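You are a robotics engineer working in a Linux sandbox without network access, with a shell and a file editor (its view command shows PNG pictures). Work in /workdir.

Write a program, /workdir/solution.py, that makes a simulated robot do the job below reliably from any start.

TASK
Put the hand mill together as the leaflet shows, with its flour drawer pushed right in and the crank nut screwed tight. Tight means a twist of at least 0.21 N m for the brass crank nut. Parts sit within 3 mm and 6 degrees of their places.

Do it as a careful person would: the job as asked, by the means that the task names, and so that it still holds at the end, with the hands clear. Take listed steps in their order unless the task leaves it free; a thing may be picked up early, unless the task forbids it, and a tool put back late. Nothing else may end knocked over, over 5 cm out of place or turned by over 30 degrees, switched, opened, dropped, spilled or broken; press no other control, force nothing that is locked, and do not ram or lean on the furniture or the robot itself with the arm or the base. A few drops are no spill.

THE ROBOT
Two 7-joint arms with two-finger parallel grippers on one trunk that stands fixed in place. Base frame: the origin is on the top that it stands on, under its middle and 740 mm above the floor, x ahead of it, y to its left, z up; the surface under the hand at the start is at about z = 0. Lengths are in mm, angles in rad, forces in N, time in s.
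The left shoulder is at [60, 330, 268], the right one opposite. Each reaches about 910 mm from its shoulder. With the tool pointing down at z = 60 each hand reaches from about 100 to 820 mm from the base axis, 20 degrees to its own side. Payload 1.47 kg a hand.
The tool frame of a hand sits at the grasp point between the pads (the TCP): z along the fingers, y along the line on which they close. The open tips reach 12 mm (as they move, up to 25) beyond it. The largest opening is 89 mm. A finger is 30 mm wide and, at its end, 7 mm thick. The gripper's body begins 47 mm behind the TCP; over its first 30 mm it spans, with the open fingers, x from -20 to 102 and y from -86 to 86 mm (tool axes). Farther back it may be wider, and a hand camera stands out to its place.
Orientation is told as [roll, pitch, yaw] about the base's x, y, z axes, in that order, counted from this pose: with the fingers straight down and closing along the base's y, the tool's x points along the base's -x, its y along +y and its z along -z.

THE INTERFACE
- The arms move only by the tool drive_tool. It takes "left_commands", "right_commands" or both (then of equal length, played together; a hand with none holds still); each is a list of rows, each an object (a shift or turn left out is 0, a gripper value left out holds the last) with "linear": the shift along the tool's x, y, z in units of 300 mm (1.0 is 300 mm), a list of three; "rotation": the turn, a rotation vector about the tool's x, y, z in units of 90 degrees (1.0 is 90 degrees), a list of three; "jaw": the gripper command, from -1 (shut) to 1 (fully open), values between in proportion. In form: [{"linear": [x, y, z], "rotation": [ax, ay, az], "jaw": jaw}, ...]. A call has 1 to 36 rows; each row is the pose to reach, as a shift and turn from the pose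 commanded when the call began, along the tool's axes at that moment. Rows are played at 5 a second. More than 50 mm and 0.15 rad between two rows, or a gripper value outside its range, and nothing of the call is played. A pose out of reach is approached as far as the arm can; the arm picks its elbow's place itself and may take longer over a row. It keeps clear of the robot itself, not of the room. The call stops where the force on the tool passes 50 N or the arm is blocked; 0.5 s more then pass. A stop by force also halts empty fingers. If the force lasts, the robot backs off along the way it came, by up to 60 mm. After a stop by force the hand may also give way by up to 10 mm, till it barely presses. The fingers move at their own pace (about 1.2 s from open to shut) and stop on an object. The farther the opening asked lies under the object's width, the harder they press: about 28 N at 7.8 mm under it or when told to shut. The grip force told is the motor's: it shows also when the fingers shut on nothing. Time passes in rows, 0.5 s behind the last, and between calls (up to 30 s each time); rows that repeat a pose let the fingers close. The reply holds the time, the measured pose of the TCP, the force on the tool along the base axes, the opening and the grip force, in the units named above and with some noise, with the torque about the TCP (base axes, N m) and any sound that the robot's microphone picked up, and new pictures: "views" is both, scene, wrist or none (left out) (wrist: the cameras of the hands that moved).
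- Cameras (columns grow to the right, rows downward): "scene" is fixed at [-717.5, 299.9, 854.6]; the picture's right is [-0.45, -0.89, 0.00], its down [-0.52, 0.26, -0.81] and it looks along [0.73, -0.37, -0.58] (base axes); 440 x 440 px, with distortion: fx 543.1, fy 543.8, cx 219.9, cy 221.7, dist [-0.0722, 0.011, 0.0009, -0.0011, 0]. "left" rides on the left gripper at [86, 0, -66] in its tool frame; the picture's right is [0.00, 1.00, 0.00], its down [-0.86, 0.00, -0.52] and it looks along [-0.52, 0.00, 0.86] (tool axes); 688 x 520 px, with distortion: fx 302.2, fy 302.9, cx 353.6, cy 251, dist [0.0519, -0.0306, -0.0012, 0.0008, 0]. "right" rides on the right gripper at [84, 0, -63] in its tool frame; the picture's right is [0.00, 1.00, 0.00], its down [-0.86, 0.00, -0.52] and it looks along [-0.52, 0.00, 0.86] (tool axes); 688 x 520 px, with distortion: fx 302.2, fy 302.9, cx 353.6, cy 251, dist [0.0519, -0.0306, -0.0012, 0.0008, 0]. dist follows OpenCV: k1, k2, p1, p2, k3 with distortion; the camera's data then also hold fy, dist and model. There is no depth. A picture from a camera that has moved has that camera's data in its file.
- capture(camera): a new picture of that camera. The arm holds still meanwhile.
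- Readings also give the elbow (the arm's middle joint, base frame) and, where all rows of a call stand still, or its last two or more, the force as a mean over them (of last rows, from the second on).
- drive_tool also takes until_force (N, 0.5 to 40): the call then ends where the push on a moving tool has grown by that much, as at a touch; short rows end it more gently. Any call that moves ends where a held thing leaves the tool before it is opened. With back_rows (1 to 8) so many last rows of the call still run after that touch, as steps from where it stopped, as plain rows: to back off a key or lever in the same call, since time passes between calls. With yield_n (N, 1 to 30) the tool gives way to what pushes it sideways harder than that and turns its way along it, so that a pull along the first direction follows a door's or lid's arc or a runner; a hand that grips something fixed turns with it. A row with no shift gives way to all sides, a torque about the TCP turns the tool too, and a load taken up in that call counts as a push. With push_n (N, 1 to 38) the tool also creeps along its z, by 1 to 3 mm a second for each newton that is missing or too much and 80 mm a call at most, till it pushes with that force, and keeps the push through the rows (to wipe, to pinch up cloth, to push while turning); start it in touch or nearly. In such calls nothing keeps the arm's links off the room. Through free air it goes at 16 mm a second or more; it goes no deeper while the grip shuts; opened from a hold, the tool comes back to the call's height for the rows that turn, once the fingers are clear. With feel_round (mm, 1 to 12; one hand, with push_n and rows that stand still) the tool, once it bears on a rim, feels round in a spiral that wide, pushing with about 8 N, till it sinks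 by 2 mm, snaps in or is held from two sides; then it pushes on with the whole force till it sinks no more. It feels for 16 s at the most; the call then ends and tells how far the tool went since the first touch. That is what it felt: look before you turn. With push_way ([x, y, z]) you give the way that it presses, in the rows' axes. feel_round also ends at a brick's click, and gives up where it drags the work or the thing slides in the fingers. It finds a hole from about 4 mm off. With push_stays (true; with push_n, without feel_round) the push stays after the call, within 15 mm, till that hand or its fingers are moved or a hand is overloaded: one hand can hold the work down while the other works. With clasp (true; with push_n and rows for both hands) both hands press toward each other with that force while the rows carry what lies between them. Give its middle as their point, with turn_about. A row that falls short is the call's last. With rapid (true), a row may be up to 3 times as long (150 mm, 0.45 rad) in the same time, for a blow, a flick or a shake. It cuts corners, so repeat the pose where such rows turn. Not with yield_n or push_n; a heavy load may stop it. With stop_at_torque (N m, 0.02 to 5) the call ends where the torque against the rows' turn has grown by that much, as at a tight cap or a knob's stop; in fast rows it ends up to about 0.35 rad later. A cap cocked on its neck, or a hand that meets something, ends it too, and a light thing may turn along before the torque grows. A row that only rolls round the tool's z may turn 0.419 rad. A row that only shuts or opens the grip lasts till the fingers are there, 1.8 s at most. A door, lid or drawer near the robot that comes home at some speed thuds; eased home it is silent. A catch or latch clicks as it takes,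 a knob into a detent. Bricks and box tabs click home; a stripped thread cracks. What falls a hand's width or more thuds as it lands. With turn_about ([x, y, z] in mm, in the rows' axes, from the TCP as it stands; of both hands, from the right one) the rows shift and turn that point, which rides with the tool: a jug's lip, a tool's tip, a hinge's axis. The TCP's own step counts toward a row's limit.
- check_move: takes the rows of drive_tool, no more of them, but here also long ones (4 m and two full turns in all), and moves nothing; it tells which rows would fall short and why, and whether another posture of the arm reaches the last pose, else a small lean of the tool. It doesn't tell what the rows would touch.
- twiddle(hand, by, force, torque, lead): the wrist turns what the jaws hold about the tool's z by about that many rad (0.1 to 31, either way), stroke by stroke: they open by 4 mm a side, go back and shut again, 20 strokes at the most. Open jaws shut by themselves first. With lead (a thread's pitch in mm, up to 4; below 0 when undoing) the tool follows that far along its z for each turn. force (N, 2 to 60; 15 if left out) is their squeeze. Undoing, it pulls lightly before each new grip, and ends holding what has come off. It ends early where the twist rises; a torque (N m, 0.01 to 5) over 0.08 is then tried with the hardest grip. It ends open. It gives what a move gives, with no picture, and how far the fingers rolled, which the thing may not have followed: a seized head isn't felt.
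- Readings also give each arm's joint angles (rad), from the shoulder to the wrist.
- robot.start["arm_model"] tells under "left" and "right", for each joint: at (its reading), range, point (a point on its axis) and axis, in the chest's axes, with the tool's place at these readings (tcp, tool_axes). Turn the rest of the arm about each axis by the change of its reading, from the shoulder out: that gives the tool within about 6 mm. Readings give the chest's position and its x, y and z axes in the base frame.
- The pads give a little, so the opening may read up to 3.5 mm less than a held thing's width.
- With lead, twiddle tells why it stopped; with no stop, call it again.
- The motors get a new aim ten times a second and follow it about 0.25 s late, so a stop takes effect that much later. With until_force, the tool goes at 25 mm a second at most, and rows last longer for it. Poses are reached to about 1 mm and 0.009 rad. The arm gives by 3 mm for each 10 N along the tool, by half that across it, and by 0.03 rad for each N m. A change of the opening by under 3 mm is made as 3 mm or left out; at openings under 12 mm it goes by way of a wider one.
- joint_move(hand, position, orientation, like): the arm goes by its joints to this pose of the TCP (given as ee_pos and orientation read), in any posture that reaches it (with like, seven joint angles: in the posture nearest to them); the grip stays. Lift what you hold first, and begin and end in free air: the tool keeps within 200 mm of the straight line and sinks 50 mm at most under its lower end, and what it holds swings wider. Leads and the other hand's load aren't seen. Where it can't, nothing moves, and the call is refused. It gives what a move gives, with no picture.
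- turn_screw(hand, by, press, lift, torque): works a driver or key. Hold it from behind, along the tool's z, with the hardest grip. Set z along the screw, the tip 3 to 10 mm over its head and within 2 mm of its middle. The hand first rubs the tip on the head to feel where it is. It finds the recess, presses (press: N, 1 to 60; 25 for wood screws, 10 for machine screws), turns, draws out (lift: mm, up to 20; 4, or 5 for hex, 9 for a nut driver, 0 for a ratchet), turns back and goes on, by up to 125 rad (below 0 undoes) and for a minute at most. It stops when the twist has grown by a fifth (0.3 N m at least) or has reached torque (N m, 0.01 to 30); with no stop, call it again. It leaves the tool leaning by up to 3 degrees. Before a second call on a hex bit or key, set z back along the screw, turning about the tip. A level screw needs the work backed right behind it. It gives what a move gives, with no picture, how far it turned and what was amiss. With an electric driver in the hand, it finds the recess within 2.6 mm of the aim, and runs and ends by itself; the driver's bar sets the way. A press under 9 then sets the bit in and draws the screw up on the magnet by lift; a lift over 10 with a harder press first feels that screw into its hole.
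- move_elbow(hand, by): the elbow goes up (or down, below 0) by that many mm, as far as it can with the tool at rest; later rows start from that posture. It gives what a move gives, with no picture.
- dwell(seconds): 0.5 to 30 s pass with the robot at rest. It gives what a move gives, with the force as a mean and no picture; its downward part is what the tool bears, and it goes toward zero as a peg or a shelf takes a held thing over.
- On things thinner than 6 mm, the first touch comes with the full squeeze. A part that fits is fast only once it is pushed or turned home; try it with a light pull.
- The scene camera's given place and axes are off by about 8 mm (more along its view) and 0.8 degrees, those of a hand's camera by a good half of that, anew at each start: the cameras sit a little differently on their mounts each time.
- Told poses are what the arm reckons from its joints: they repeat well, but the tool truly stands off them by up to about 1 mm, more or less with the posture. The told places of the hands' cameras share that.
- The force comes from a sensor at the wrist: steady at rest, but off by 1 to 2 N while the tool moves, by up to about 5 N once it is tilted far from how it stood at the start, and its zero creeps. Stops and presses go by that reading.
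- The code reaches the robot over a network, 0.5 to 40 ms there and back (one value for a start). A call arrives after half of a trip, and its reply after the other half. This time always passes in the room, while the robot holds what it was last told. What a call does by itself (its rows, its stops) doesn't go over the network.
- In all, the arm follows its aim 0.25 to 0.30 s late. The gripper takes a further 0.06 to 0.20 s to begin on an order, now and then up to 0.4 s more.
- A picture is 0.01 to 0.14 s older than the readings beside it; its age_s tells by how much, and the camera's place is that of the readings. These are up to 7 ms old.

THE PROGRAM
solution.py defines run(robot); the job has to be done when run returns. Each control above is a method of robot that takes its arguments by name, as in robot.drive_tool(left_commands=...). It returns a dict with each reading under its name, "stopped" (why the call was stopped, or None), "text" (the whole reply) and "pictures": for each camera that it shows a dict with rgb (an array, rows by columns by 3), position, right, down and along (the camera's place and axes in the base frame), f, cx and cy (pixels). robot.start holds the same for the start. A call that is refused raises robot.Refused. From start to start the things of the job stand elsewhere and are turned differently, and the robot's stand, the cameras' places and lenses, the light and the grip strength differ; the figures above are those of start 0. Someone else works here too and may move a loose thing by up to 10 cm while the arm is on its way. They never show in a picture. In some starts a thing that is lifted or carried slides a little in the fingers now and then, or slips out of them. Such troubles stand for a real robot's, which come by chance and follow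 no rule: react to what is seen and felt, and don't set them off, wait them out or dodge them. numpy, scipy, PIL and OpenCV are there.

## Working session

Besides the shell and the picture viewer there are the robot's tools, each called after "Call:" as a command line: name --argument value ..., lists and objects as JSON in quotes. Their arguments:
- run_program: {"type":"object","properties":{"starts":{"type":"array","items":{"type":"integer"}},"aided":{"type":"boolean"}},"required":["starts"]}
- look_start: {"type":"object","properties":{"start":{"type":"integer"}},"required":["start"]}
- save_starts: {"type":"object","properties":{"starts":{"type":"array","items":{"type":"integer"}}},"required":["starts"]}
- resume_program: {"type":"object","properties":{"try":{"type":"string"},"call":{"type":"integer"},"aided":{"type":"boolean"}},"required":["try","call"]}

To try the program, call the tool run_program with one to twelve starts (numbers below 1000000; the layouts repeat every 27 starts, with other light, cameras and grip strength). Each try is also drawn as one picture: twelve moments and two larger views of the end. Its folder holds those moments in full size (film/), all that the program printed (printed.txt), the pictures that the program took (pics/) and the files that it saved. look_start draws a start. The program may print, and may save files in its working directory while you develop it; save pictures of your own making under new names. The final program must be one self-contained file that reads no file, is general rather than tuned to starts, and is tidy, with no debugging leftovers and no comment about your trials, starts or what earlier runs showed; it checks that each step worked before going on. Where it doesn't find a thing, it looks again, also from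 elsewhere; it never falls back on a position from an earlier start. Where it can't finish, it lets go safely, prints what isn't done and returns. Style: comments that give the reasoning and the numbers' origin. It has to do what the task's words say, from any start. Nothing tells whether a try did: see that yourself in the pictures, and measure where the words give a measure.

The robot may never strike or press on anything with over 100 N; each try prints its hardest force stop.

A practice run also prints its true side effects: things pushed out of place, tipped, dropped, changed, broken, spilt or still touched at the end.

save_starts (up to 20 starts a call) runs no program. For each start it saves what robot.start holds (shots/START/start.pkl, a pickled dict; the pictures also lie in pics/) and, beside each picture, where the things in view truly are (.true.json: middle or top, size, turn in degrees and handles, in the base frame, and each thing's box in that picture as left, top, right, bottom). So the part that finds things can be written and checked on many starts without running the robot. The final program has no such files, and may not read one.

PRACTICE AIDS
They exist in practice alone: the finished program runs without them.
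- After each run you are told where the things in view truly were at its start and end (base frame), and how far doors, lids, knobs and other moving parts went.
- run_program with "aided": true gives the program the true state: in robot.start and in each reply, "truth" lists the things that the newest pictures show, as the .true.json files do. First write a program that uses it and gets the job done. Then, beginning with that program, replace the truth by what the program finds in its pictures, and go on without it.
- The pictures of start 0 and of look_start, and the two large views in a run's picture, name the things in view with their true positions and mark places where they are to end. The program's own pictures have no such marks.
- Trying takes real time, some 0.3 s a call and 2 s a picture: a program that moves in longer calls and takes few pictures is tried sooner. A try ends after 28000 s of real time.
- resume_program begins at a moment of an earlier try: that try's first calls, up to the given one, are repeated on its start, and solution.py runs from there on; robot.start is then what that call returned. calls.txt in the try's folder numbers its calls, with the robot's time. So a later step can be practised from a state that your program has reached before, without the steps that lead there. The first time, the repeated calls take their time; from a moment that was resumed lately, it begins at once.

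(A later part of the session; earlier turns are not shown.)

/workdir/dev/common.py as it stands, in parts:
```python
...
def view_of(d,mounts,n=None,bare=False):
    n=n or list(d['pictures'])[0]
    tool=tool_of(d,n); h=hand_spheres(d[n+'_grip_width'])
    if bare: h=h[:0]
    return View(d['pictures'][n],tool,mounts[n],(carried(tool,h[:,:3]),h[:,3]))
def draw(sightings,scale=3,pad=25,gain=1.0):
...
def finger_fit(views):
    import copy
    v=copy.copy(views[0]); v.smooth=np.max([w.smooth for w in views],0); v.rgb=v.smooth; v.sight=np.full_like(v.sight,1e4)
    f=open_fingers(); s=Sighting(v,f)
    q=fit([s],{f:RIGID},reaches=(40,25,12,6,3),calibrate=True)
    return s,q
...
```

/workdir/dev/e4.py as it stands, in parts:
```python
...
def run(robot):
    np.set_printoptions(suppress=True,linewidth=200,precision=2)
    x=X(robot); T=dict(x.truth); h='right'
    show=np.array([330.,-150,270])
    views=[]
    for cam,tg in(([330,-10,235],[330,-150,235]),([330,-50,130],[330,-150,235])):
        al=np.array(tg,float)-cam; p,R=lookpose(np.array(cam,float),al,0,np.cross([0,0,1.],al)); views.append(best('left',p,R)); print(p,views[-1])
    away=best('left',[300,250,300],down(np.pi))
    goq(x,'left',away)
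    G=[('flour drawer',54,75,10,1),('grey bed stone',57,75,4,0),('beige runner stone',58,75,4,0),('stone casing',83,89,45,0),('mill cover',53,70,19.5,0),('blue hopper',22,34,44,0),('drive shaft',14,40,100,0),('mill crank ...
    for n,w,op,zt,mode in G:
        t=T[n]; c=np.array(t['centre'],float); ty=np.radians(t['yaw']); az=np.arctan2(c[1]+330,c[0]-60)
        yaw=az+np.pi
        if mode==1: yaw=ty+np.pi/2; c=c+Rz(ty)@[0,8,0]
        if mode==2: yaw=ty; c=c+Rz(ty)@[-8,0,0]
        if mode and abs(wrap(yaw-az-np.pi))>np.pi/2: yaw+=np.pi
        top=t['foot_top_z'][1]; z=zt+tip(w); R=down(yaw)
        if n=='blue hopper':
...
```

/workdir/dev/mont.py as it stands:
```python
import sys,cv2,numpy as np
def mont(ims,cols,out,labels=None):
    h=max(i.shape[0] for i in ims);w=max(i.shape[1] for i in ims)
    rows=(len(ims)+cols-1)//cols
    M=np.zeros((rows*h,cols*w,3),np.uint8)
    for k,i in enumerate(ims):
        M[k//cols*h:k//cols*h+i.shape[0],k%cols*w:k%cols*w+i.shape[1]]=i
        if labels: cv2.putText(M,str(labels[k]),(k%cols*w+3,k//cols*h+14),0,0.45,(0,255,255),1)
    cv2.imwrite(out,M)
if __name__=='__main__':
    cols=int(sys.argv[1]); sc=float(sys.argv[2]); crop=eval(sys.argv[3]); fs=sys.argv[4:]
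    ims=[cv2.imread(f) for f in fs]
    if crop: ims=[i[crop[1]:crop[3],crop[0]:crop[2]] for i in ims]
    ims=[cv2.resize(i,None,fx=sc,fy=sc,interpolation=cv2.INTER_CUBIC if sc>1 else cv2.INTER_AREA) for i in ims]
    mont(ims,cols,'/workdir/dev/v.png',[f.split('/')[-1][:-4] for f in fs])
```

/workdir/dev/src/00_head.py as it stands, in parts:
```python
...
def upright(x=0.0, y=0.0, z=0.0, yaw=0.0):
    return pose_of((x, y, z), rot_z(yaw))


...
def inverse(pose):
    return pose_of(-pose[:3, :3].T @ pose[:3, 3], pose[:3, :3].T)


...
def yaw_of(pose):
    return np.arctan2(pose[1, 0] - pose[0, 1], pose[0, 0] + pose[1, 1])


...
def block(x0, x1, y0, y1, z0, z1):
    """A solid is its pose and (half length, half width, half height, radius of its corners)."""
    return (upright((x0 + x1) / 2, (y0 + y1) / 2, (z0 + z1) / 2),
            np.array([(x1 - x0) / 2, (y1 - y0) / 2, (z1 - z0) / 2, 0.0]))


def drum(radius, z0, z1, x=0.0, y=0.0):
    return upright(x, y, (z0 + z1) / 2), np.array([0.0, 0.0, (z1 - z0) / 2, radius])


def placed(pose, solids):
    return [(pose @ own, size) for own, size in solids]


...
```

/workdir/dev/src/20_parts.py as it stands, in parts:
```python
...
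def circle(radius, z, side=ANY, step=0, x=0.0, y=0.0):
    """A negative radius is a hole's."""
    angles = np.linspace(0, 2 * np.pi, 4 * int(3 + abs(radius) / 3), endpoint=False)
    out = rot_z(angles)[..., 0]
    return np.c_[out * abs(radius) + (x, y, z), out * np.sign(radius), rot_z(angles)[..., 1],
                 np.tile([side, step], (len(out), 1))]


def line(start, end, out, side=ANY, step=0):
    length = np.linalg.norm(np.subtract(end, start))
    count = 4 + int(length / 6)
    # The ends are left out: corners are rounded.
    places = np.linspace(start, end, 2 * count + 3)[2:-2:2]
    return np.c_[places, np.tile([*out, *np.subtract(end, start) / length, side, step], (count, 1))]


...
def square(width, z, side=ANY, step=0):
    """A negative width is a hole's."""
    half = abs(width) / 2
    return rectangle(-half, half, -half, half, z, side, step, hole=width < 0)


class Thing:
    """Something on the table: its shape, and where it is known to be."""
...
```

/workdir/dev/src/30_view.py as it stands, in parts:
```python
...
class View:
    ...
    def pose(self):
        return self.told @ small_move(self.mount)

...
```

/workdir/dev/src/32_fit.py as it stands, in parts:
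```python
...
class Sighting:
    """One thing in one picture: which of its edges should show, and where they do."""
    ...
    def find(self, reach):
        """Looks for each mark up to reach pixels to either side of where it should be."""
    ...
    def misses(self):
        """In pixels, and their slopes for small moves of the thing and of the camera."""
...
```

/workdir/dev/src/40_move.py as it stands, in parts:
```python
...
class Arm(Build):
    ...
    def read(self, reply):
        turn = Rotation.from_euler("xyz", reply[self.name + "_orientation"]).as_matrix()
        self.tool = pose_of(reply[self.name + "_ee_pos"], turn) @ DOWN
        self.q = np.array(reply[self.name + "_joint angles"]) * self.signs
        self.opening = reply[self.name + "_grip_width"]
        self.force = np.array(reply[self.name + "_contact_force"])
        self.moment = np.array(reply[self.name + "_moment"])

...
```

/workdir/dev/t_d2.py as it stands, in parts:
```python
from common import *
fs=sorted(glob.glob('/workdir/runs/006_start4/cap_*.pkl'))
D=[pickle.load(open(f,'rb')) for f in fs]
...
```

View /workdir/dev/v.png

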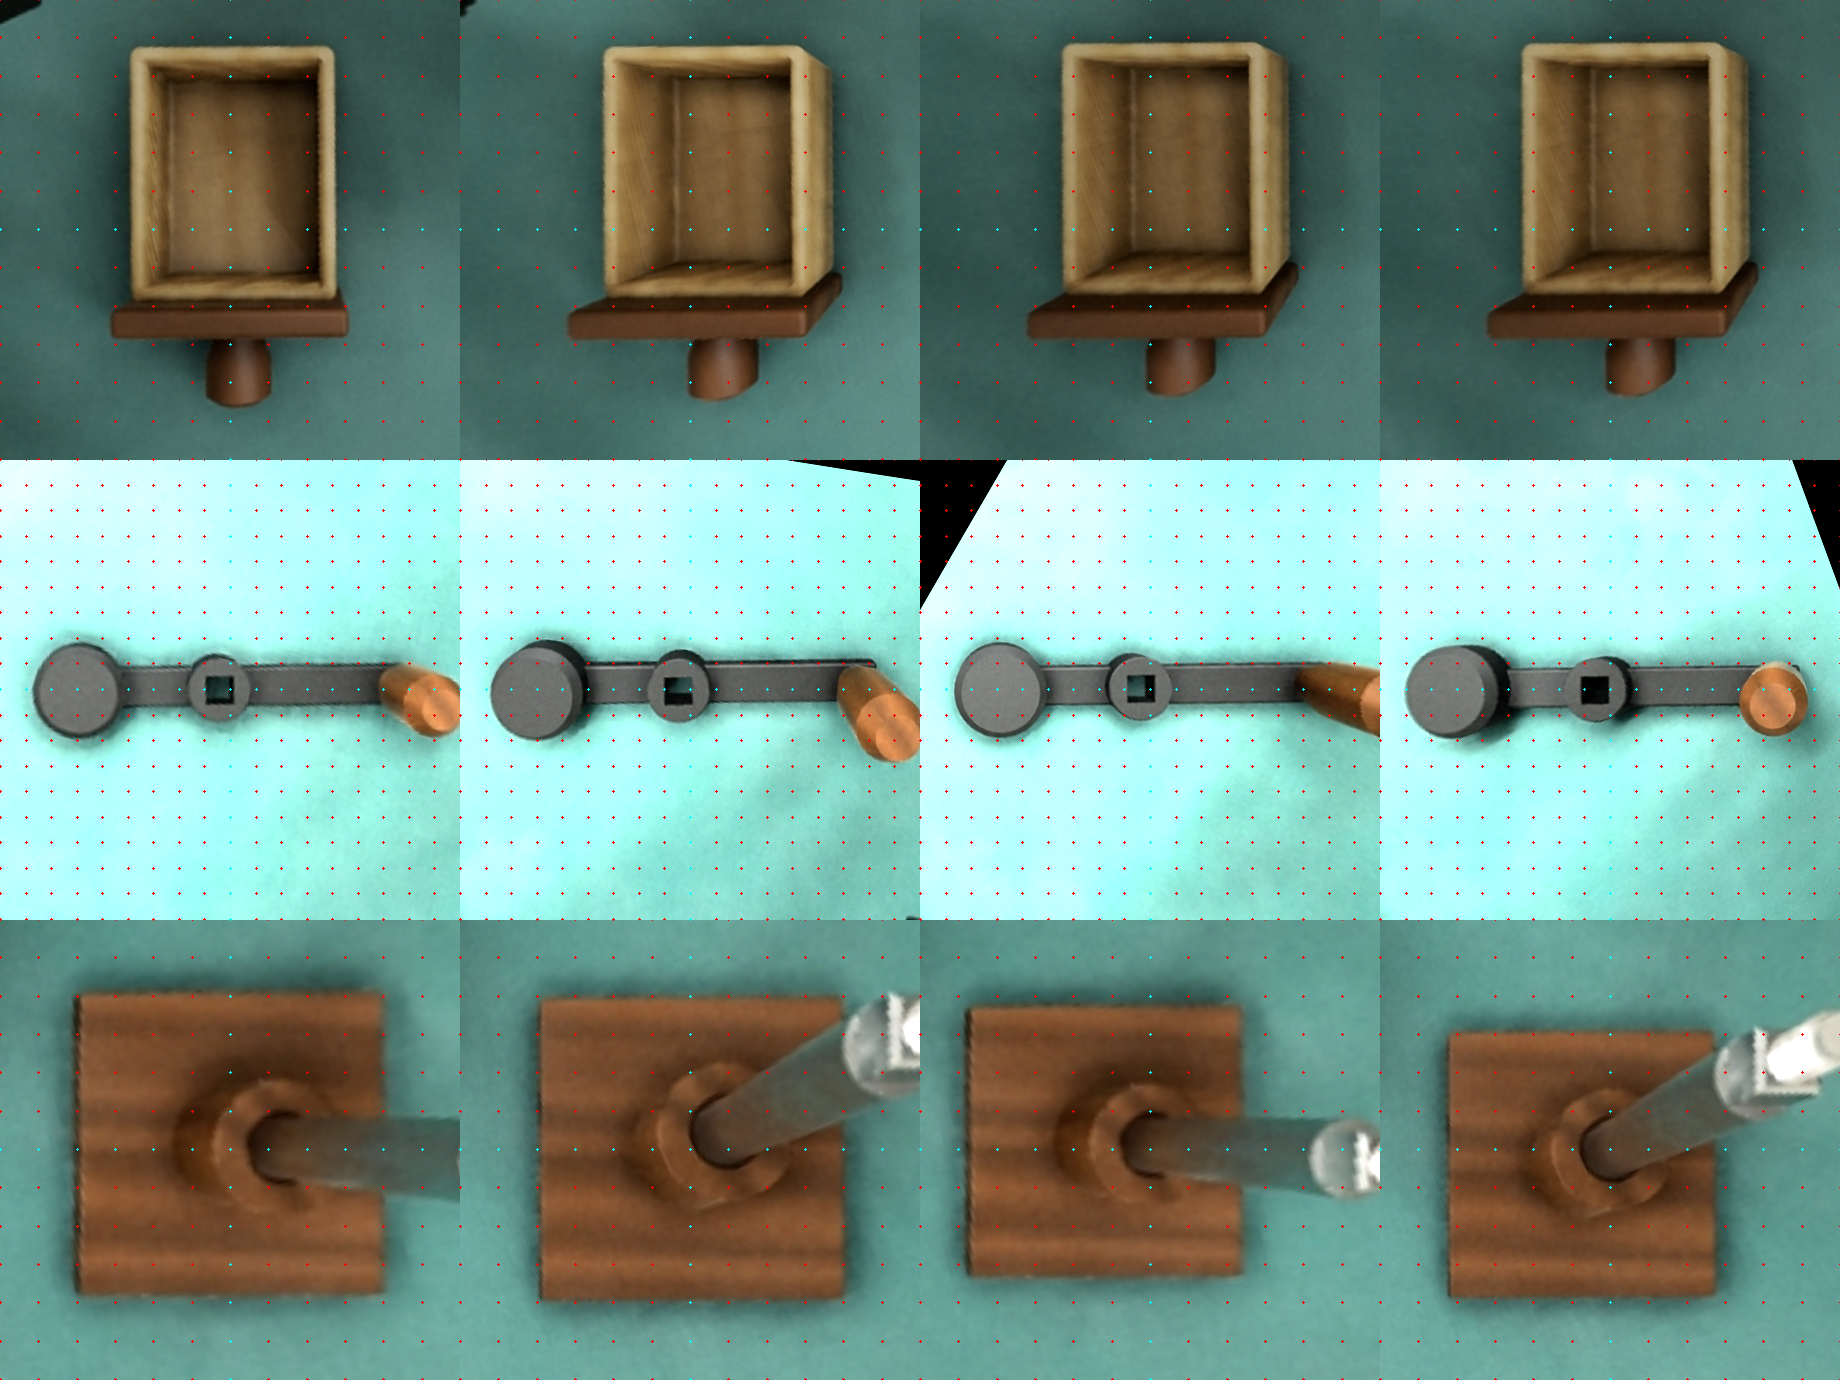

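```bash
cd /workdir; cat > dev/src/22_mill.py <<'E'


def mill_things():
    """The mill's parts and what else stands on the table, as measured in close-up pictures.

    Each has its origin at its foot, on the mill's axis; the drawer's lies at the foot of its
    front's inner face. The base's and the drawer's fronts look along -y, the crank's knob along x.
    """
    return {thing.name: thing for thing in [
        Thing("base",
              [block(-75, 75, -118, 72, 0, 12), block(-65, 65, -72, 62, 12, 60), drum(49, 60, 66),
               block(-10, 10, -10, 10, 66, 84), drum(5, 84, 98)],
              [line((-75, -118, 12), (75, -118, 12), (0, -1, 0), FAR, 1),
               line((-75, -118, 12), (-75, 72, 12), (-1, 0, 0), FAR, 1),
               line((75, -118, 12), (75, 72, 12), (1, 0, 0), FAR, 1),
               line((-75, 72, 12), (75, 72, 12), (0, 1, 0), FAR, 1),
               line((-65, -72, 60), (65, -72, 60), (0, -1, 0), ANY, -1),
               line((-65, -72, 60), (-65, 62, 60), (-1, 0, 0), ANY, -1),
               line((65, -72, 60), (65, 62, 60), (1, 0, 0), ANY, -1),
               line((-65, 62, 60), (65, 62, 60), (0, 1, 0), ANY, -1),
               circle(49, 66, FAR, 1), circle(49, 60, NEAR, 1), circle(-42.5, 66, FAR, 1)]),
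        Thing("drawer",
              [block(-28, 28, 0, 70, 0, 30), block(-31, 31, -8, 0, 0, 40), block(-9.5, 9.5, -30, -8, 10, 29)],
              [line((-28, 0, 30), (-28, 70, 30), (-1, 0, 0), ANY, -1),
               line((28, 0, 30), (28, 70, 30), (1, 0, 0), ANY, -1),
               line((-28, 70, 30), (28, 70, 30), (0, 1, 0), ANY, -1),
               line((-24, 4, 30), (-24, 66, 30), (1, 0, 0), FAR, -1),
               line((24, 4, 30), (24, 66, 30), (-1, 0, 0), FAR, -1),
               line((-24, 66, 30), (24, 66, 30), (0, -1, 0), FAR, -1),
               line((-31, -8, 40), (31, -8, 40), (0, -1, 0), FAR),
               line((-31, 0, 40), (31, 0, 40), (0, 1, 0), FAR),
               line((-31, -8, 0), (31, -8, 0), (0, -1, 0), NEAR),
               line((-31, -8, 40), (-31, 0, 40), (-1, 0, 0), FAR),
               line((31, -8, 40), (31, 0, 40), (1, 0, 0), FAR)]),
        Thing("bed stone", [drum(29, 0, 24)],
              [circle(29, 24), square(-20.5, 24, ANY, -1)], symmetry=4),
        Thing("runner stone", [drum(29, 0, 24), drum(12, 24, 40)],
              [circle(29, 24, ANY, -1), circle(12, 40, ANY, -1), square(-11, 38, FAR, -1)], symmetry=4),
        Thing("casing", [drum(41.5, 0, 66)],
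              [circle(41.5, 66, ANY, -1), circle(-32, 64, FAR, -1), circle(41.5, 0, NEAR)], symmetry=0),
        Thing("cover", [drum(41, 8, 15), drum(26, 15, 27), drum(31, 0, 8)],
              [circle(41, 15, FAR), circle(26, 27, NEAR, -1), circle(-19, 27, ANY, -1), circle(41, 8, NEAR)], symmetry=0),
        Thing("hopper", [drum(17.5, 0, 12), drum(30, 12, 36), drum(43, 36, 60)],
              [circle(43, 60, FAR), circle(-40, 60, FAR), circle(11, 60, ANY, -1), circle(-7.7, 58, FAR, -1)], symmetry=0),
        Thing("holder", [block(-40, 40, -40, 40, 0, 8), drum(15, 8, 40)],
              [square(80, 8, FAR), square(80, 0, NEAR)], symmetry=4),
        Thing("crank",
              [block(-55, 76, -8, 8, 0, 6), drum(12.5, 0, 12), drum(18, 0, 14, x=-55), drum(11, 6, 46, x=70)],
              [circle(12.5, 12, FAR, 1), circle(18, 14, FAR, 1, x=-55), square(-10.6, 12, FAR),
               line((13, 8, 6), (58, 8, 6), (0, 1, 0), FAR, 1), line((13, -8, 6), (58, -8, 6), (0, -1, 0), FAR, 1),
               line((-36, 8, 6), (-13, 8, 6), (0, 1, 0), FAR, 1), line((-36, -8, 6), (-13, -8, 6), (0, -1, 0), FAR, 1),
               circle(18, 0, NEAR, 1, x=-55)]),
        Thing("nut", [drum(14.7, 0, 17)],
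              [circle(14.5, 17, ANY, -1), circle(-4.3, 17, ANY, -1)], symmetry=0),
    ]}
E
cat >> dev/common.py <<'E'
_init=Thing.__init__
def _init2(self,name,solids,edges,*a,**k):
    _init(self,name,solids,edges,*a,**k); self.groups=[len(e) for e in edges]
    self.edges=np.c_[self.edges,np.repeat(np.arange(len(edges)),self.groups)]
Thing.__init__=_init2
exec(open('/workdir/dev/truthmap.py').read())
def dims(sightings,quiet=False):
    """per edge group: shift along out and along z that best explains the misses; applied"""
    th=sightings[0].thing; rows=[]
    for s in sightings:
        if not len(s.edges): continue
        m,J,_=s.misses(); rows.append(np.c_[s.edges[:,11],m,(J[:,:3]*s.edges[:,3:6]).sum(1),J[:,2],s.weight])
    rows=np.concatenate(rows); out=[]
    for g in range(len(th.groups)):
        r=rows[rows[:,0]==g]
        if len(r)<4: out.append((g,0,0,0,0,0,0)); continue
        x=np.zeros(2)
        for sc in (2,1,.7,.5):
            w=r[:,4]/(1+((r[:,1]+r[:,2:4]@x)/sc)**2)**2
            H=r[:,2:4].T*w@r[:,2:4]+np.eye(2)*0.3
            x=-np.linalg.solve(H,r[:,2:4].T*w@r[:,1])
        res=r[:,1]+r[:,2:4]@x
        k=th.edges[:,11]==g; th.edges[k,:3]+=th.edges[k,3:6]*x[0]+[0,0,x[1]]
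        out.append((g,len(r),np.mean((np.abs(res)<1)&(r[:,4]>.1)),np.median(np.abs(res)),*np.sqrt(np.diag(np.linalg.inv(H)))*.5,0))
    return out
def report(th,orig,out):
    for g,n,ok,med,s1,s2,_ in out:
        k=np.flatnonzero(th.edges[:,11]==g)[0]; e=th.edges[k]; d=e[:3]-orig[k,:3]
        print(f'   {th.name} g{g} at {e[:3].round(2)} out {e[3:6].round(0)} d_out {d[:2]@e[3:5]:+.2f}±{s1:.2f} dz {d[2]:+.2f}±{s2:.2f} n={n} ok={ok:.2f} med={med:.2f}')
E
cat > dev/truthmap.py <<'E'
TRUE_NAMES={'hand mill base':('base',(0,23,-49)),'flour drawer':('drawer',(0,-20,-20)),'grey bed stone':('bed stone',(0,0,-12)),'beige runner stone':('runner stone',(0,0,-20)),
 'stone casing':('casing',(0,0,-33)),'mill cover':('cover',(0,0,-13.5)),'blue hopper':('hopper',(0,0,-30)),'drive shaft':('shaft',(0,0,-72)),'mill crank':('crank',(-4.5,0,-23)),
 'brass crank nut':('nut',(0,0,-8.5)),'mill leaflet':('leaflet',(0,0,-132.5)),'shaft holder':('holder',(0,0,-20))}
def true_poses(truth):
    out={}
    for t in truth:
        if t['name'] in TRUE_NAMES:
            n,o=TRUE_NAMES[t['name']]
            p=upright(*t['centre'],np.radians(t['yaw']))@upright(*o)
            if abs(p[2,3])<1.1: p[2,3]=0
            out[n]=p
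    return out
E
cat > dev/t_d3.py <<'E'
from common import *
fs=sorted(glob.glob('/workdir/runs/006_start4/cap_*.pkl'))
D=[pickle.load(open(f,'rb')) for f in fs]
mounts={'left':np.zeros(6),'right':np.zeros(6)}
V=[view_of(d,mounts) for d in D]
for vs in (V[:29],V[29:]): finger_fit(vs[:6])
TP=true_poses([t for d in D for t in d['truth']])
TH=mill_things(); orig={n:t.edges.copy() for n,t in TH.items()}
for n,t in TH.items(): t.pose=TP[n].copy()
def sight(vs):
    S=[]
    for v in vs:
        for n,t in TH.items():
            if np.linalg.norm(t.pose[:3,3]-v.pose[:3,3])<330:
                s=Sighting(v,t,[x for m,o in TH.items() if m!=n for x in placed(o.pose,o.solids)])
                if len(s.edges)>5: S.append(s)
    return S
play={t:STANDING*[1,1,.2,.5,.5,1] for t in TH.values()}
for it in range(6):
    A=[]
    for vs in (V[:29],V[29:]):
        S=sight(vs); q=fit(S,play,(6,4,3) if it<2 else (3,2),calibrate=True); A+=S
        print(it,round(q,2),vs[0].mount[:3],vs[0].mount[3:]*1000)
    for t in TH.values(): t.pose=upright(*t.pose[:2,3],0,yaw_of(t.pose))
    for s in A: s.find(6 if it<2 else 3)
    outs={n:dims([s for s in A if s.thing is t]) for n,t in TH.items()}
for n,t in TH.items():
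    print(n,(inverse(TP[n])@t.pose)[:3,3],np.degrees(yaw_of(inverse(TP[n])@t.pose)).round(1)); report(t,orig[n],outs[n])
o=[]
for i,n in [(5,'base'),(7,'base'),(1,'drawer'),(14,'runner stone'),(18,'bed stone'),(22,'hopper'),(30,'casing'),(34,'cover'),(38,'crank'),(39,'crank'),(10,'nut'),(26,'holder')]:
    s=Sighting(V[i],TH[n]); s.find(2); o.append(draw([s],460,gain=1.2))
mont(o,4,'/workdir/dev/v.png')
E
cd dev; time python3 t_d3.py
```

```text
0 0.61 [-3.49  1.38  1.44] [  2.21 -12.53   1.9 ]
0 0.43 [0.21 0.69 1.71] [ 0.32 -7.66 -1.66]
1 0.77 [-3.5   1.2   1.53] [  1.56 -12.59   1.74]
1 0.56 [0.31 0.62 1.59] [ 0.03 -8.35 -2.98]
2 0.77 [-3.47  1.07  1.63] [  1.29 -12.65   1.63]
2 0.56 [0.68 1.08 1.47] [  1.2  -10.57  -3.23]
3 0.79 [-3.47  1.    1.71] [  1.22 -12.7    1.64]
3 0.58 [0.84 1.13 1.29] [  1.11 -11.4   -3.93]
4 0.84 [-3.46  0.96  1.78] [  1.12 -12.77   1.63]
4 0.58 [0.93 1.19 1.14] [  1.24 -11.95  -4.14]
5 0.84 [-3.45  0.9   1.84] [  0.96 -12.76   1.55]
5 0.6 [0.9  1.21 1.12] [  1.15 -11.89  -4.28]
base [ 0.98 -2.81  0.  ] -0.2
   base g0 at [ -70.   -116.99   12.63] out [ 0. -1.  0.] d_out -1.01±0.07 dz +0.63±0.17 n=242 ok=0.55 med=0.46
   base g1 at [ -74.79 -112.72   13.88] out [-1.  0.  0.] d_out -0.21±0.11 dz +1.88±0.23 n=28 ok=1.00 med=0.22
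   base g2 at [  74.36 -112.72   13.03] out [1. 0. 0.] d_out -0.64±0.06 dz +1.03±0.14 n=74 ok=0.95 med=0.19
   base g3 at [-70.    73.12  12.39] out [0. 1. 0.] d_out +1.12±0.17 dz +0.39±0.30 n=56 ok=0.43 med=1.53
   base g4 at [-60.   -71.83  61.75] out [ 0. -1.  0.] d_out -0.17±0.04 dz +1.75±0.07 n=195 ok=0.51 med=0.85
   base g5 at [-65.22 -67.04  60.5 ] out [-1.  0.  0.] d_out +0.22±0.03 dz +0.50±0.04 n=274 ok=0.97 med=0.20
   base g6 at [ 64.34 -67.04  60.86] out [1. 0. 0.] d_out -0.66±0.03 dz +0.86±0.05 n=217 ok=0.93 med=0.15
   base g7 at [-60.    62.59  63.23] out [0. 1. 0.] d_out +0.59±0.06 dz +3.23±0.08 n=181 ok=0.70 med=0.21
   base g8 at [49.    0.   69.03] out [1. 0. 0.] d_out +0.00±0.05 dz +3.03±0.08 n=336 ok=0.85 med=0.33
   base g9 at [48.99  0.   61.98] out [1. 0. 0.] d_out -0.01±0.05 dz +1.98±0.08 n=246 ok=0.65 med=0.64
   base g10 at [42.76  0.   68.6 ] out [-1. -0. -0.] d_out -0.26±0.04 dz +2.60±0.05 n=239 ok=0.69 med=0.39
drawer [8.2  4.05 0.  ] 0.5
   drawer g0 at [-36.86   4.38  28.86] out [-1.  0.  0.] d_out +8.86±0.15 dz -1.14±0.23 n=69 ok=0.91 med=0.23
   drawer g1 at [27.35  4.38 29.9 ] out [1. 0. 0.] d_out -0.65±0.23 dz -0.10±0.88 n=60 ok=0.22 med=1.03
   drawer g2 at [-24.    66.04  28.45] out [0. 1. 0.] d_out -3.96±0.13 dz -1.55±0.61 n=54 ok=0.81 med=0.22
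   drawer g3 at [-25.45   8.13  29.61] out [1. 0. 0.] d_out -1.45±0.00 dz -0.39±0.00 n=0 ok=0.00 med=0.00
   drawer g4 at [22.8   8.13 30.33] out [-1.  0.  0.] d_out +1.20±0.34 dz +0.33±0.88 n=42 ok=0.12 med=5.12
   drawer g5 at [-20.31  66.    30.  ] out [ 0. -1.  0.] d_out +0.00±0.00 dz +0.00±0.00 n=0 ok=0.00 med=0.00
   drawer g6 at [-26.87 -11.93  38.59] out [ 0. -1.  0.] d_out +3.93±0.21 dz -1.41±0.48 n=56 ok=0.82 med=0.38
   drawer g7 at [-26.87   0.17  38.32] out [0. 1. 0.] d_out +0.17±0.00 dz -1.68±0.00 n=0 ok=0.00 med=0.00
   drawer g8 at [-26.87  -7.72  -0.39] out [ 0. -1.  0.] d_out -0.28±0.79 dz -0.39±0.48 n=8 ok=1.00 med=0.15
   drawer g9 at [-30.77  -6.67  39.62] out [-1.  0.  0.] d_out -0.23±0.70 dz -0.38±0.65 n=25 ok=0.04 med=1.37
   drawer g10 at [31.02 -6.67 40.  ] out [1. 0. 0.] d_out +0.02±0.84 dz +0.00±0.91 n=5 ok=0.00 med=0.30
bed stone [-0.29  0.94  0.  ] 0.3
   bed stone g0 at [28.85  0.   23.1 ] out [1. 0. 0.] d_out -0.15±0.02 dz -0.90±0.03 n=499 ok=0.93 med=0.32
   bed stone g1 at [-7.69 -9.94 23.59] out [0. 1. 0.] d_out +0.31±0.02 dz -0.41±0.04 n=295 ok=0.99 med=0.24
runner stone [0.57 0.76 0.  ] -11.4
   runner stone g0 at [28.97  0.   22.86] out [1. 0. 0.] d_out -0.03±0.01 dz -1.14±0.03 n=426 ok=0.97 med=0.19
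   runner stone g1 at [12.29  0.   38.83] out [1. 0. 0.] d_out +0.29±0.03 dz -1.17±0.05 n=174 ok=0.91 med=0.41
   runner stone g2 at [-3.67 -6.08 38.17] out [0. 1. 0.] d_out -0.58±0.12 dz +0.17±0.30 n=40 ok=0.47 med=1.05
casing [-0.75  0.61  0.  ] 35.0
   casing g0 at [42.08  0.   65.35] out [1. 0. 0.] d_out +0.58±0.02 dz -0.65±0.03 n=467 ok=0.64 med=0.58
   casing g1 at [33.3   0.   64.56] out [-1. -0. -0.] d_out -1.30±0.05 dz +0.56±0.09 n=136 ok=0.68 med=0.57
   casing g2 at [42.42  0.    0.35] out [1. 0. 0.] d_out +0.92±0.06 dz +0.35±0.12 n=222 ok=0.66 med=0.48
cover [9.01 0.02 0.  ] -9.6
   cover g0 at [40.2  0.  14.2] out [1. 0. 0.] d_out -0.80±0.14 dz -0.80±0.25 n=307 ok=0.23 med=1.16
   cover g1 at [25.1   0.   26.83] out [1. 0. 0.] d_out -0.90±0.18 dz -0.17±0.54 n=140 ok=0.09 med=1.77
   cover g2 at [18.8   0.   27.82] out [-1. -0. -0.] d_out +0.20±0.08 dz +0.82±0.16 n=308 ok=0.14 med=1.92
   cover g3 at [41.34  0.    9.75] out [1. 0. 0.] d_out +0.34±0.15 dz +1.75±0.25 n=191 ok=0.21 med=1.18
hopper [-0.1  0.6  0. ] -1.1
   hopper g0 at [43.9   0.   56.58] out [1. 0. 0.] d_out +0.90±0.09 dz -3.42±0.49 n=53 ok=0.89 med=0.40
   hopper g1 at [40.82  0.   59.92] out [-1. -0. -0.] d_out -0.82±0.03 dz -0.08±0.05 n=165 ok=0.98 med=0.23
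   hopper g2 at [11.19  0.   59.51] out [1. 0. 0.] d_out +0.19±0.03 dz -0.49±0.05 n=188 ok=0.98 med=0.29
   hopper g3 at [ 9.53  0.   60.08] out [-1. -0. -0.] d_out -1.83±0.06 dz +2.08±0.10 n=63 ok=0.97 med=0.19
holder [0.78 0.   0.  ] -0.1
   holder g0 at [-35.56 -39.79   7.39] out [ 0. -1.  0.] d_out -0.21±0.05 dz -0.61±0.08 n=312 ok=0.93 med=0.25
   holder g1 at [-35.56 -38.94  -0.85] out [ 0. -1.  0.] d_out -1.06±0.20 dz -0.85±0.24 n=91 ok=0.99 med=0.21
crank [-0.51  0.66  0.  ] 0.5
   crank g0 at [12.78  0.   11.2 ] out [1. 0. 0.] d_out +0.28±0.12 dz -0.80±0.27 n=70 ok=0.61 med=0.39
   crank g1 at [-36.86   0.    12.95] out [1. 0. 0.] d_out +0.14±0.08 dz -1.05±0.16 n=120 ok=0.84 med=0.24
   crank g2 at [-3.53 -5.49 11.97] out [0. 1. 0.] d_out -0.19±0.08 dz -0.03±0.19 n=50 ok=1.00 med=0.14
   crank g3 at [16.75  8.    6.  ] out [0. 1. 0.] d_out +0.00±0.00 dz +0.00±0.00 n=0 ok=0.00 med=0.00
   crank g4 at [16.75 -8.44  4.28] out [ 0. -1.  0.] d_out +0.44±0.15 dz -1.72±0.43 n=43 ok=1.00 med=0.14
   crank g5 at [-33.12   8.     6.  ] out [0. 1. 0.] d_out +0.00±0.00 dz +0.00±0.00 n=0 ok=0.00 med=0.00
   crank g6 at [-33.12  -8.39   4.23] out [ 0. -1.  0.] d_out +0.39±0.15 dz -1.77±0.50 n=33 ok=0.97 med=0.12
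   crank g7 at [-36.97   0.     3.21] out [1. 0. 0.] d_out +0.03±0.10 dz +3.21±0.22 n=78 ok=0.83 med=0.27
nut [ 0.91 -0.13  0.  ] 43.3
   nut g0 at [14.73  0.   16.69] out [1. 0. 0.] d_out +0.23±0.02 dz -0.31±0.04 n=381 ok=0.99 med=0.19
   nut g1 at [ 4.11  0.   16.23] out [-1. -0. -0.] d_out +0.19±0.03 dz -0.77±0.05 n=208 ok=1.00 med=0.26
real	0m3.183s
user	0m2.924s
sys	0m0.449s
```

View /workdir/dev/v.png

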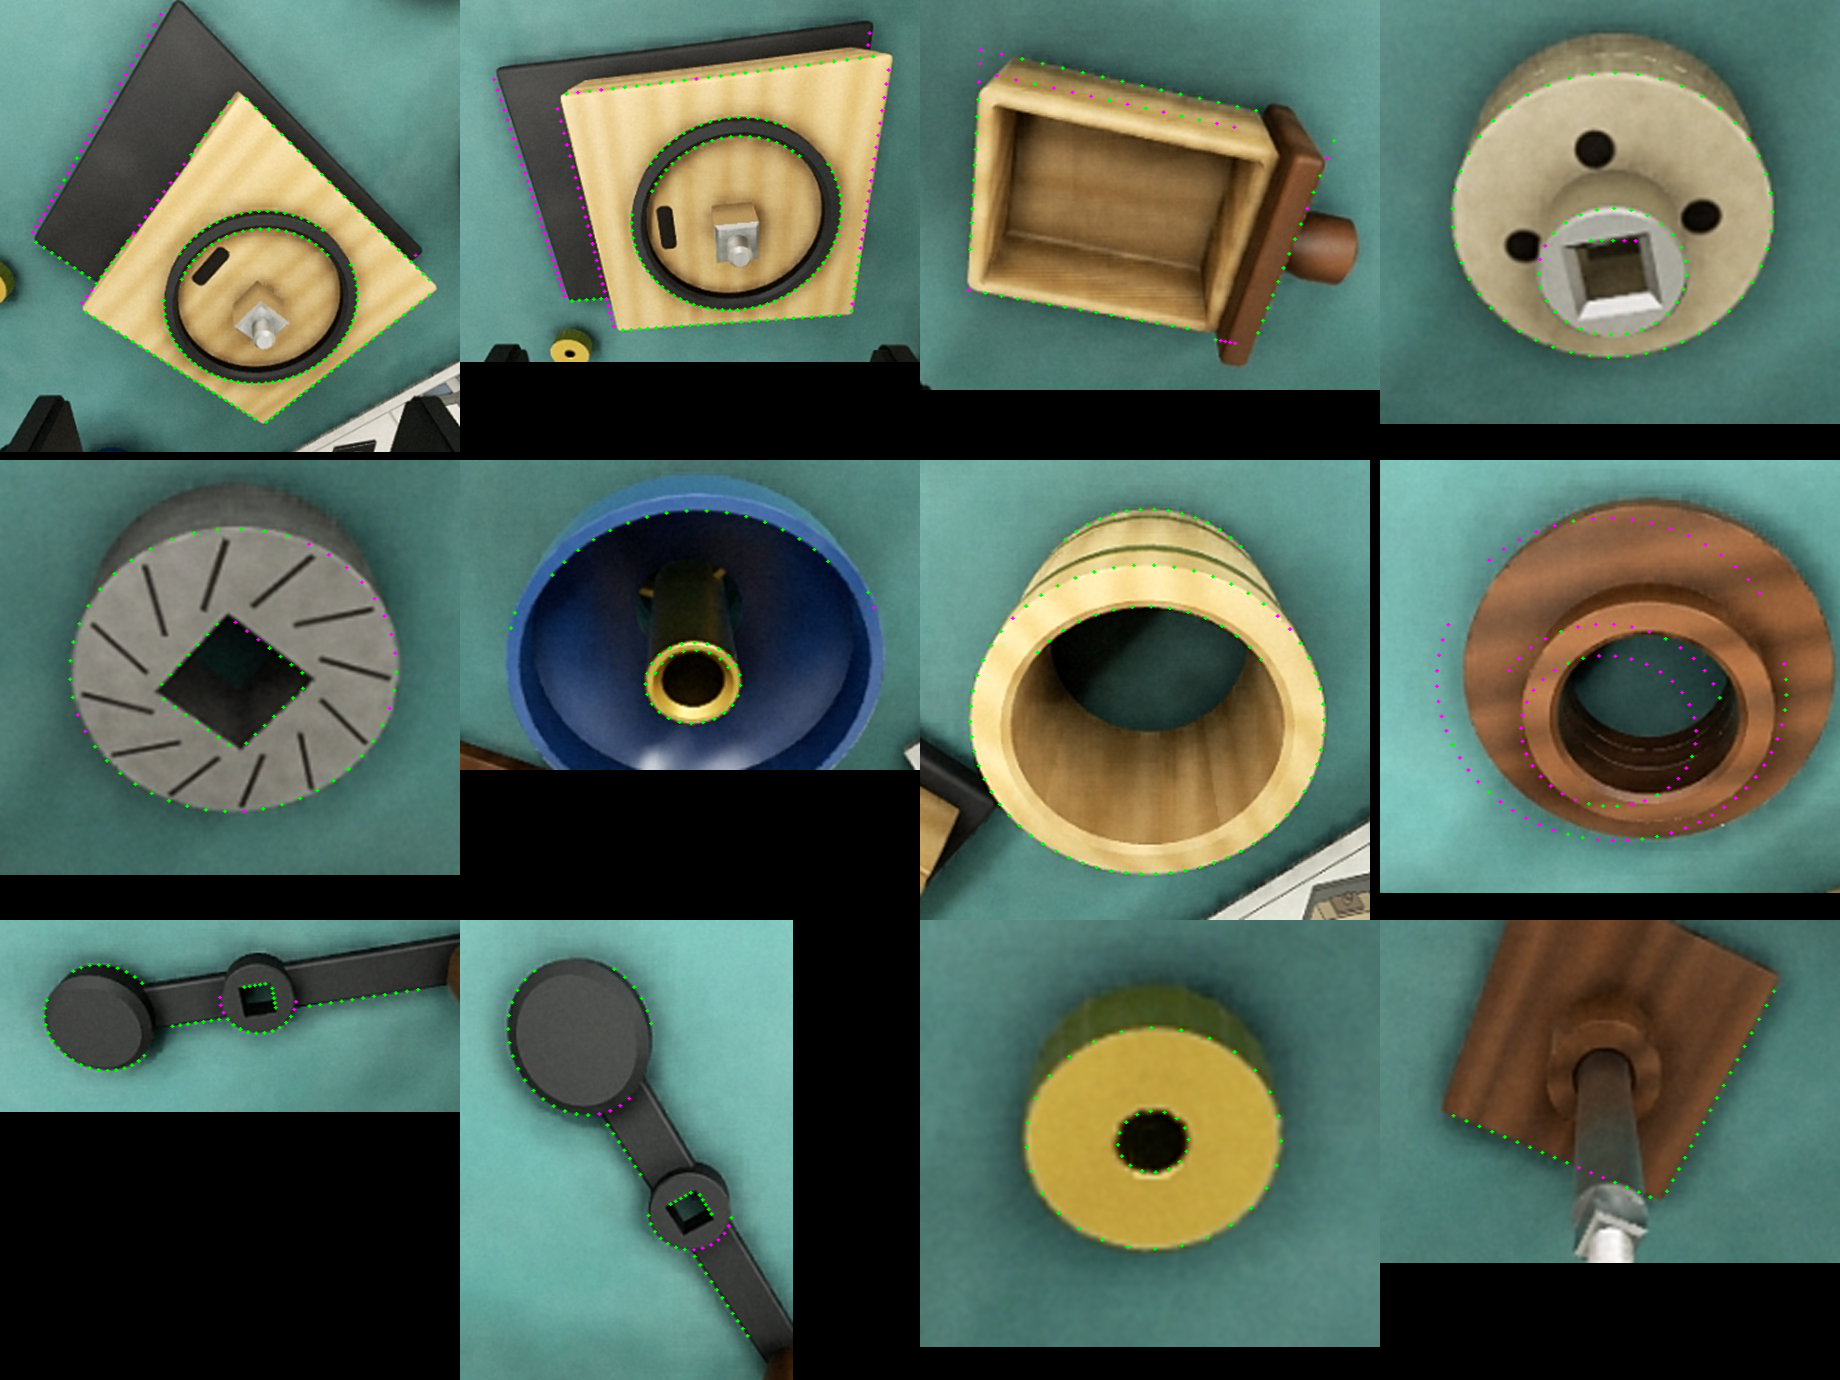

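```bash
cd /workdir; python3 - <<'E'
p='/workdir/dev/src/22_mill.py'
s=open(p).read()
a=s.index('        Thing("base"'); b=s.index('        Thing("drawer"')
s=s[:a]+'''        Thing("base",
              [block(-75, 75, -115, 75, 0, 14), block(-65, 65, -69, 65, 14, 62), drum(49, 62, 70),
               block(-10, 10, -10, 10, 70, 84), drum(5, 84, 98)],
              [line((-75, -115, 14), (75, -115, 14), (0, -1, 0), FAR, 1),
               line((-75, -115, 14), (-75, 75, 14), (-1, 0, 0), FAR, 1),
               line((75, -115, 14), (75, 75, 14), (1, 0, 0), FAR, 1),
               line((-75, 75, 14), (75, 75, 14), (0, 1, 0), FAR, 1),
               line((-65, -69, 62), (65, -69, 62), (0, -1, 0), ANY, -1),
               line((-65, -69, 62), (-65, 65, 62), (-1, 0, 0), ANY, -1),
               line((65, -69, 62), (65, 65, 62), (1, 0, 0), ANY, -1),
               line((-65, 65, 62), (65, 65, 62), (0, 1, 0), ANY, -1),
               circle(49, 70, FAR, 1), circle(49, 62, NEAR, 1), circle(-42.5, 70, FAR, 1)]),
'''+s[b:]
open(p,'w').write(s)
E
sed -i "s/('base',(0,23,-49))/('base',(0,20,-49))/" dev/truthmap.py
python3 - <<'E'
p='/workdir/dev/t_d3.py'
s=open(p).read()
s=s.replace("for vs in (V[:29],V[29:]): finger_fit(vs[:6])","mounts['right'][:]=[-3.45,.9,1.84,.001,-.0128,.0015]; mounts['left'][:]=[.9,1.2,1.1,.0011,-.0119,-.004]")
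s=s.replace("for it in range(6):","""for t in TH.values(): t.solids=[(p@upright(z=-1),z-[.5*(z[0]>0),.5*(z[1]>0),1,.5*(z[3]>0)]) for p,z in t.solids]
for it in range(7):""")
s=s.replace("S=sight(vs); q=fit(S,play,(6,4,3) if it<2 else (3,2),calibrate=True); A+=S","""
        for n,t in TH.items():
            if it<3: t.pose=TP[n].copy()
        S=sight(vs); A+=S
        if it<3: q=0
        else: q=fit(S,play,(3,2),calibrate=True)""")
s=s.replace("        print(it,round(q,2)","        if it>5: print(it,round(q,2)")
open(p,'w').write(s)
E
cd dev; time python3 t_d3.py
```

```text
6 0.81 [-3.53  1.05  1.63] [  1.05 -12.48   1.66]
6 0.8 [1.28 0.86 1.16] [  0.64 -13.18  -3.77]
base [-0.15 -1.56  0.  ] -0.2
   base g0 at [ -70.   -115.35   12.67] out [ 0. -1.  0.] d_out +0.35±0.07 dz -1.33±0.15 n=241 ok=0.57 med=0.36
   base g1 at [ -73.72 -109.72   14.13] out [-1.  0.  0.] d_out -1.28±0.10 dz +0.13±0.23 n=29 ok=0.97 med=0.20
   base g2 at [  75.52 -109.72   12.96] out [1. 0. 0.] d_out +0.52±0.05 dz -1.04±0.13 n=72 ok=0.94 med=0.11
   base g3 at [-70.    74.74  12.42] out [0. 1. 0.] d_out -0.26±0.17 dz -1.58±0.29 n=55 ok=0.42 med=1.15
   base g4 at [-60.   -69.96  61.94] out [ 0. -1.  0.] d_out +0.96±0.05 dz -0.06±0.07 n=196 ok=0.49 med=0.93
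   base g5 at [-64.19 -64.04  60.25] out [-1.  0.  0.] d_out -0.81±0.03 dz -1.75±0.03 n=275 ok=0.93 med=0.20
   base g6 at [ 65.55 -64.04  60.92] out [1. 0. 0.] d_out +0.55±0.03 dz -1.08±0.05 n=214 ok=0.93 med=0.15
   base g7 at [-60.    64.57  63.28] out [0. 1. 0.] d_out -0.43±0.07 dz +1.28±0.09 n=181 ok=0.64 med=0.31
   base g8 at [49.65  0.   69.54] out [1. 0. 0.] d_out +0.65±0.08 dz -0.46±0.09 n=340 ok=0.51 med=0.99
   base g9 at [47.56  0.   61.27] out [1. 0. 0.] d_out -1.44±0.12 dz -0.73±0.09 n=127 ok=0.92 med=0.33
   base g10 at [41.84  0.   68.19] out [-1. -0. -0.] d_out +0.66±0.09 dz -1.81±0.09 n=241 ok=0.49 med=1.00
drawer [ 5.88 -0.28  0.  ] 0.4
   drawer g0 at [-34.62   4.38  29.03] out [-1.  0.  0.] d_out +6.62±0.14 dz -0.97±0.22 n=71 ok=0.85 med=0.21
   drawer g1 at [23.29  4.38 24.66] out [1. 0. 0.] d_out -4.71±0.00 dz -5.34±0.00 n=0 ok=0.00 med=0.00
   drawer g2 at [-24.    70.58  27.61] out [0. 1. 0.] d_out +0.58±0.13 dz -2.39±0.62 n=55 ok=0.82 med=0.25
   drawer g3 at [-24.     8.13  30.  ] out [1. 0. 0.] d_out +0.00±0.00 dz +0.00±0.00 n=0 ok=0.00 med=0.00
   drawer g4 at [20.34  8.13 30.39] out [-1.  0.  0.] d_out +3.66±0.55 dz +0.39±0.88 n=42 ok=0.02 med=5.21
   drawer g5 at [-20.31  66.    30.  ] out [ 0. -1.  0.] d_out +0.00±0.00 dz +0.00±0.00 n=0 ok=0.00 med=0.00
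   drawer g6 at [-26.87  -8.13  37.66] out [ 0. -1.  0.] d_out +0.13±0.16 dz -2.34±0.39 n=56 ok=0.93 med=0.23
   drawer g7 at [-26.87   0.13  40.31] out [0. 1. 0.] d_out +0.13±0.84 dz +0.31±0.37 n=13 ok=1.00 med=0.16
   drawer g8 at [-26.87  -7.01   1.65] out [ 0. -1.  0.] d_out -0.99±0.79 dz +1.65±0.47 n=8 ok=1.00 med=0.06
   drawer g9 at [-34.09  -6.67  39.66] out [-1.  0.  0.] d_out +3.09±0.70 dz -0.34±0.61 n=25 ok=0.20 med=2.12
   drawer g10 at [30.25 -6.67 39.94] out [1. 0. 0.] d_out -0.75±0.91 dz -0.06±0.91 n=5 ok=0.00 med=0.89
bed stone [-0.3   0.99  0.  ] 0.3
   bed stone g0 at [28.87  0.   23.31] out [1. 0. 0.] d_out -0.13±0.02 dz -0.69±0.03 n=499 ok=0.92 med=0.32
   bed stone g1 at [-7.69 -9.94 23.77] out [0. 1. 0.] d_out +0.31±0.02 dz -0.23±0.04 n=295 ok=0.99 med=0.24
runner stone [0.58 0.79 0.  ] 0.6
   runner stone g0 at [28.98  0.   23.11] out [1. 0. 0.] d_out -0.02±0.01 dz -0.89±0.03 n=429 ok=0.96 med=0.24
   runner stone g1 at [12.3   0.   39.08] out [1. 0. 0.] d_out +0.30±0.03 dz -0.92±0.05 n=174 ok=0.91 med=0.40
   runner stone g2 at [-3.67 -7.15 39.89] out [0. 1. 0.] d_out -1.65±0.08 dz +1.89±0.15 n=45 ok=0.98 med=0.20
casing [-0.48  0.75  0.  ] 24.0
   casing g0 at [42.12  0.   65.09] out [1. 0. 0.] d_out +0.62±0.02 dz -0.91±0.04 n=467 ok=0.60 med=0.67
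   casing g1 at [33.45  0.   64.46] out [-1. -0. -0.] d_out -1.45±0.06 dz +0.46±0.08 n=150 ok=0.64 med=0.61
   casing g2 at [41.45  0.   -1.23] out [1. 0. 0.] d_out -0.05±0.07 dz -1.23±0.14 n=228 ok=0.59 med=0.75
cover [-0.01 -0.84  0.  ] -10.4
   cover g0 at [42.1   0.   14.39] out [1. 0. 0.] d_out +1.10±0.05 dz -0.61±0.11 n=315 ok=0.77 med=0.48
   cover g1 at [26.99  0.   26.63] out [1. 0. 0.] d_out +0.99±0.08 dz -0.37±0.23 n=136 ok=0.65 med=0.55
   cover g2 at [19.81  0.   25.14] out [-1. -0. -0.] d_out -0.81±0.03 dz -1.86±0.07 n=300 ok=0.59 med=0.71
   cover g3 at [40.52  0.    6.67] out [1. 0. 0.] d_out -0.48±0.08 dz -1.33±0.39 n=180 ok=0.56 med=0.84
hopper [-0.11  0.56  0.  ] -7.2
   hopper g0 at [44.37  0.   55.18] out [1. 0. 0.] d_out +1.37±0.06 dz -4.82±0.14 n=276 ok=0.48 med=1.06
   hopper g1 at [40.81  0.   60.18] out [-1. -0. -0.] d_out -0.81±0.03 dz +0.18±0.05 n=163 ok=0.99 med=0.23
   hopper g2 at [11.19  0.   59.75] out [1. 0. 0.] d_out +0.19±0.03 dz -0.25±0.05 n=188 ok=0.96 med=0.30
   hopper g3 at [ 9.5  0.  60.3] out [-1. -0. -0.] d_out -1.80±0.07 dz +2.30±0.11 n=59 ok=0.95 med=0.21
holder [0.7  0.01 0.  ] -0.1
   holder g0 at [-35.56 -39.79   7.67] out [ 0. -1.  0.] d_out -0.21±0.05 dz -0.33±0.09 n=314 ok=0.93 med=0.26
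   holder g1 at [-35.56 -38.98  -0.57] out [ 0. -1.  0.] d_out -1.02±0.11 dz -0.57±0.17 n=131 ok=0.96 med=0.26
crank [-0.46  0.31  0.  ] -0.0
   crank g0 at [12.49  0.   10.78] out [1. 0. 0.] d_out -0.01±0.13 dz -1.22±0.30 n=71 ok=0.61 med=0.42
   crank g1 at [-36.92   0.    12.76] out [1. 0. 0.] d_out +0.08±0.08 dz -1.24±0.17 n=120 ok=0.85 med=0.23
   crank g2 at [-3.53 -5.79 11.85] out [0. 1. 0.] d_out -0.49±0.08 dz -0.15±0.19 n=50 ok=1.00 med=0.17
   crank g3 at [16.75  8.    6.  ] out [0. 1. 0.] d_out +0.00±0.00 dz +0.00±0.00 n=0 ok=0.00 med=0.00
   crank g4 at [16.75 -7.91  3.34] out [ 0. -1.  0.] d_out -0.09±0.15 dz -2.66±0.45 n=52 ok=1.00 med=0.18
   crank g5 at [-33.12   8.     6.  ] out [0. 1. 0.] d_out +0.00±0.00 dz +0.00±0.00 n=0 ok=0.00 med=0.00
   crank g6 at [-33.12  -8.2    3.61] out [ 0. -1.  0.] d_out +0.20±0.15 dz -2.39±0.49 n=39 ok=0.95 med=0.11
   crank g7 at [-36.87   0.     3.34] out [1. 0. 0.] d_out +0.13±0.09 dz +3.34±0.22 n=95 ok=0.81 med=0.41
nut [ 0.92 -0.13  0.  ] -0.7
   nut g0 at [14.73  0.   16.9 ] out [1. 0. 0.] d_out +0.23±0.02 dz -0.10±0.04 n=381 ok=0.99 med=0.21
   nut g1 at [ 4.1   0.   16.47] out [-1. -0. -0.] d_out +0.20±0.03 dz -0.53±0.05 n=208 ok=1.00 med=0.27
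real	0m2.904s
user	0m2.491s
sys	0m0.605s
```

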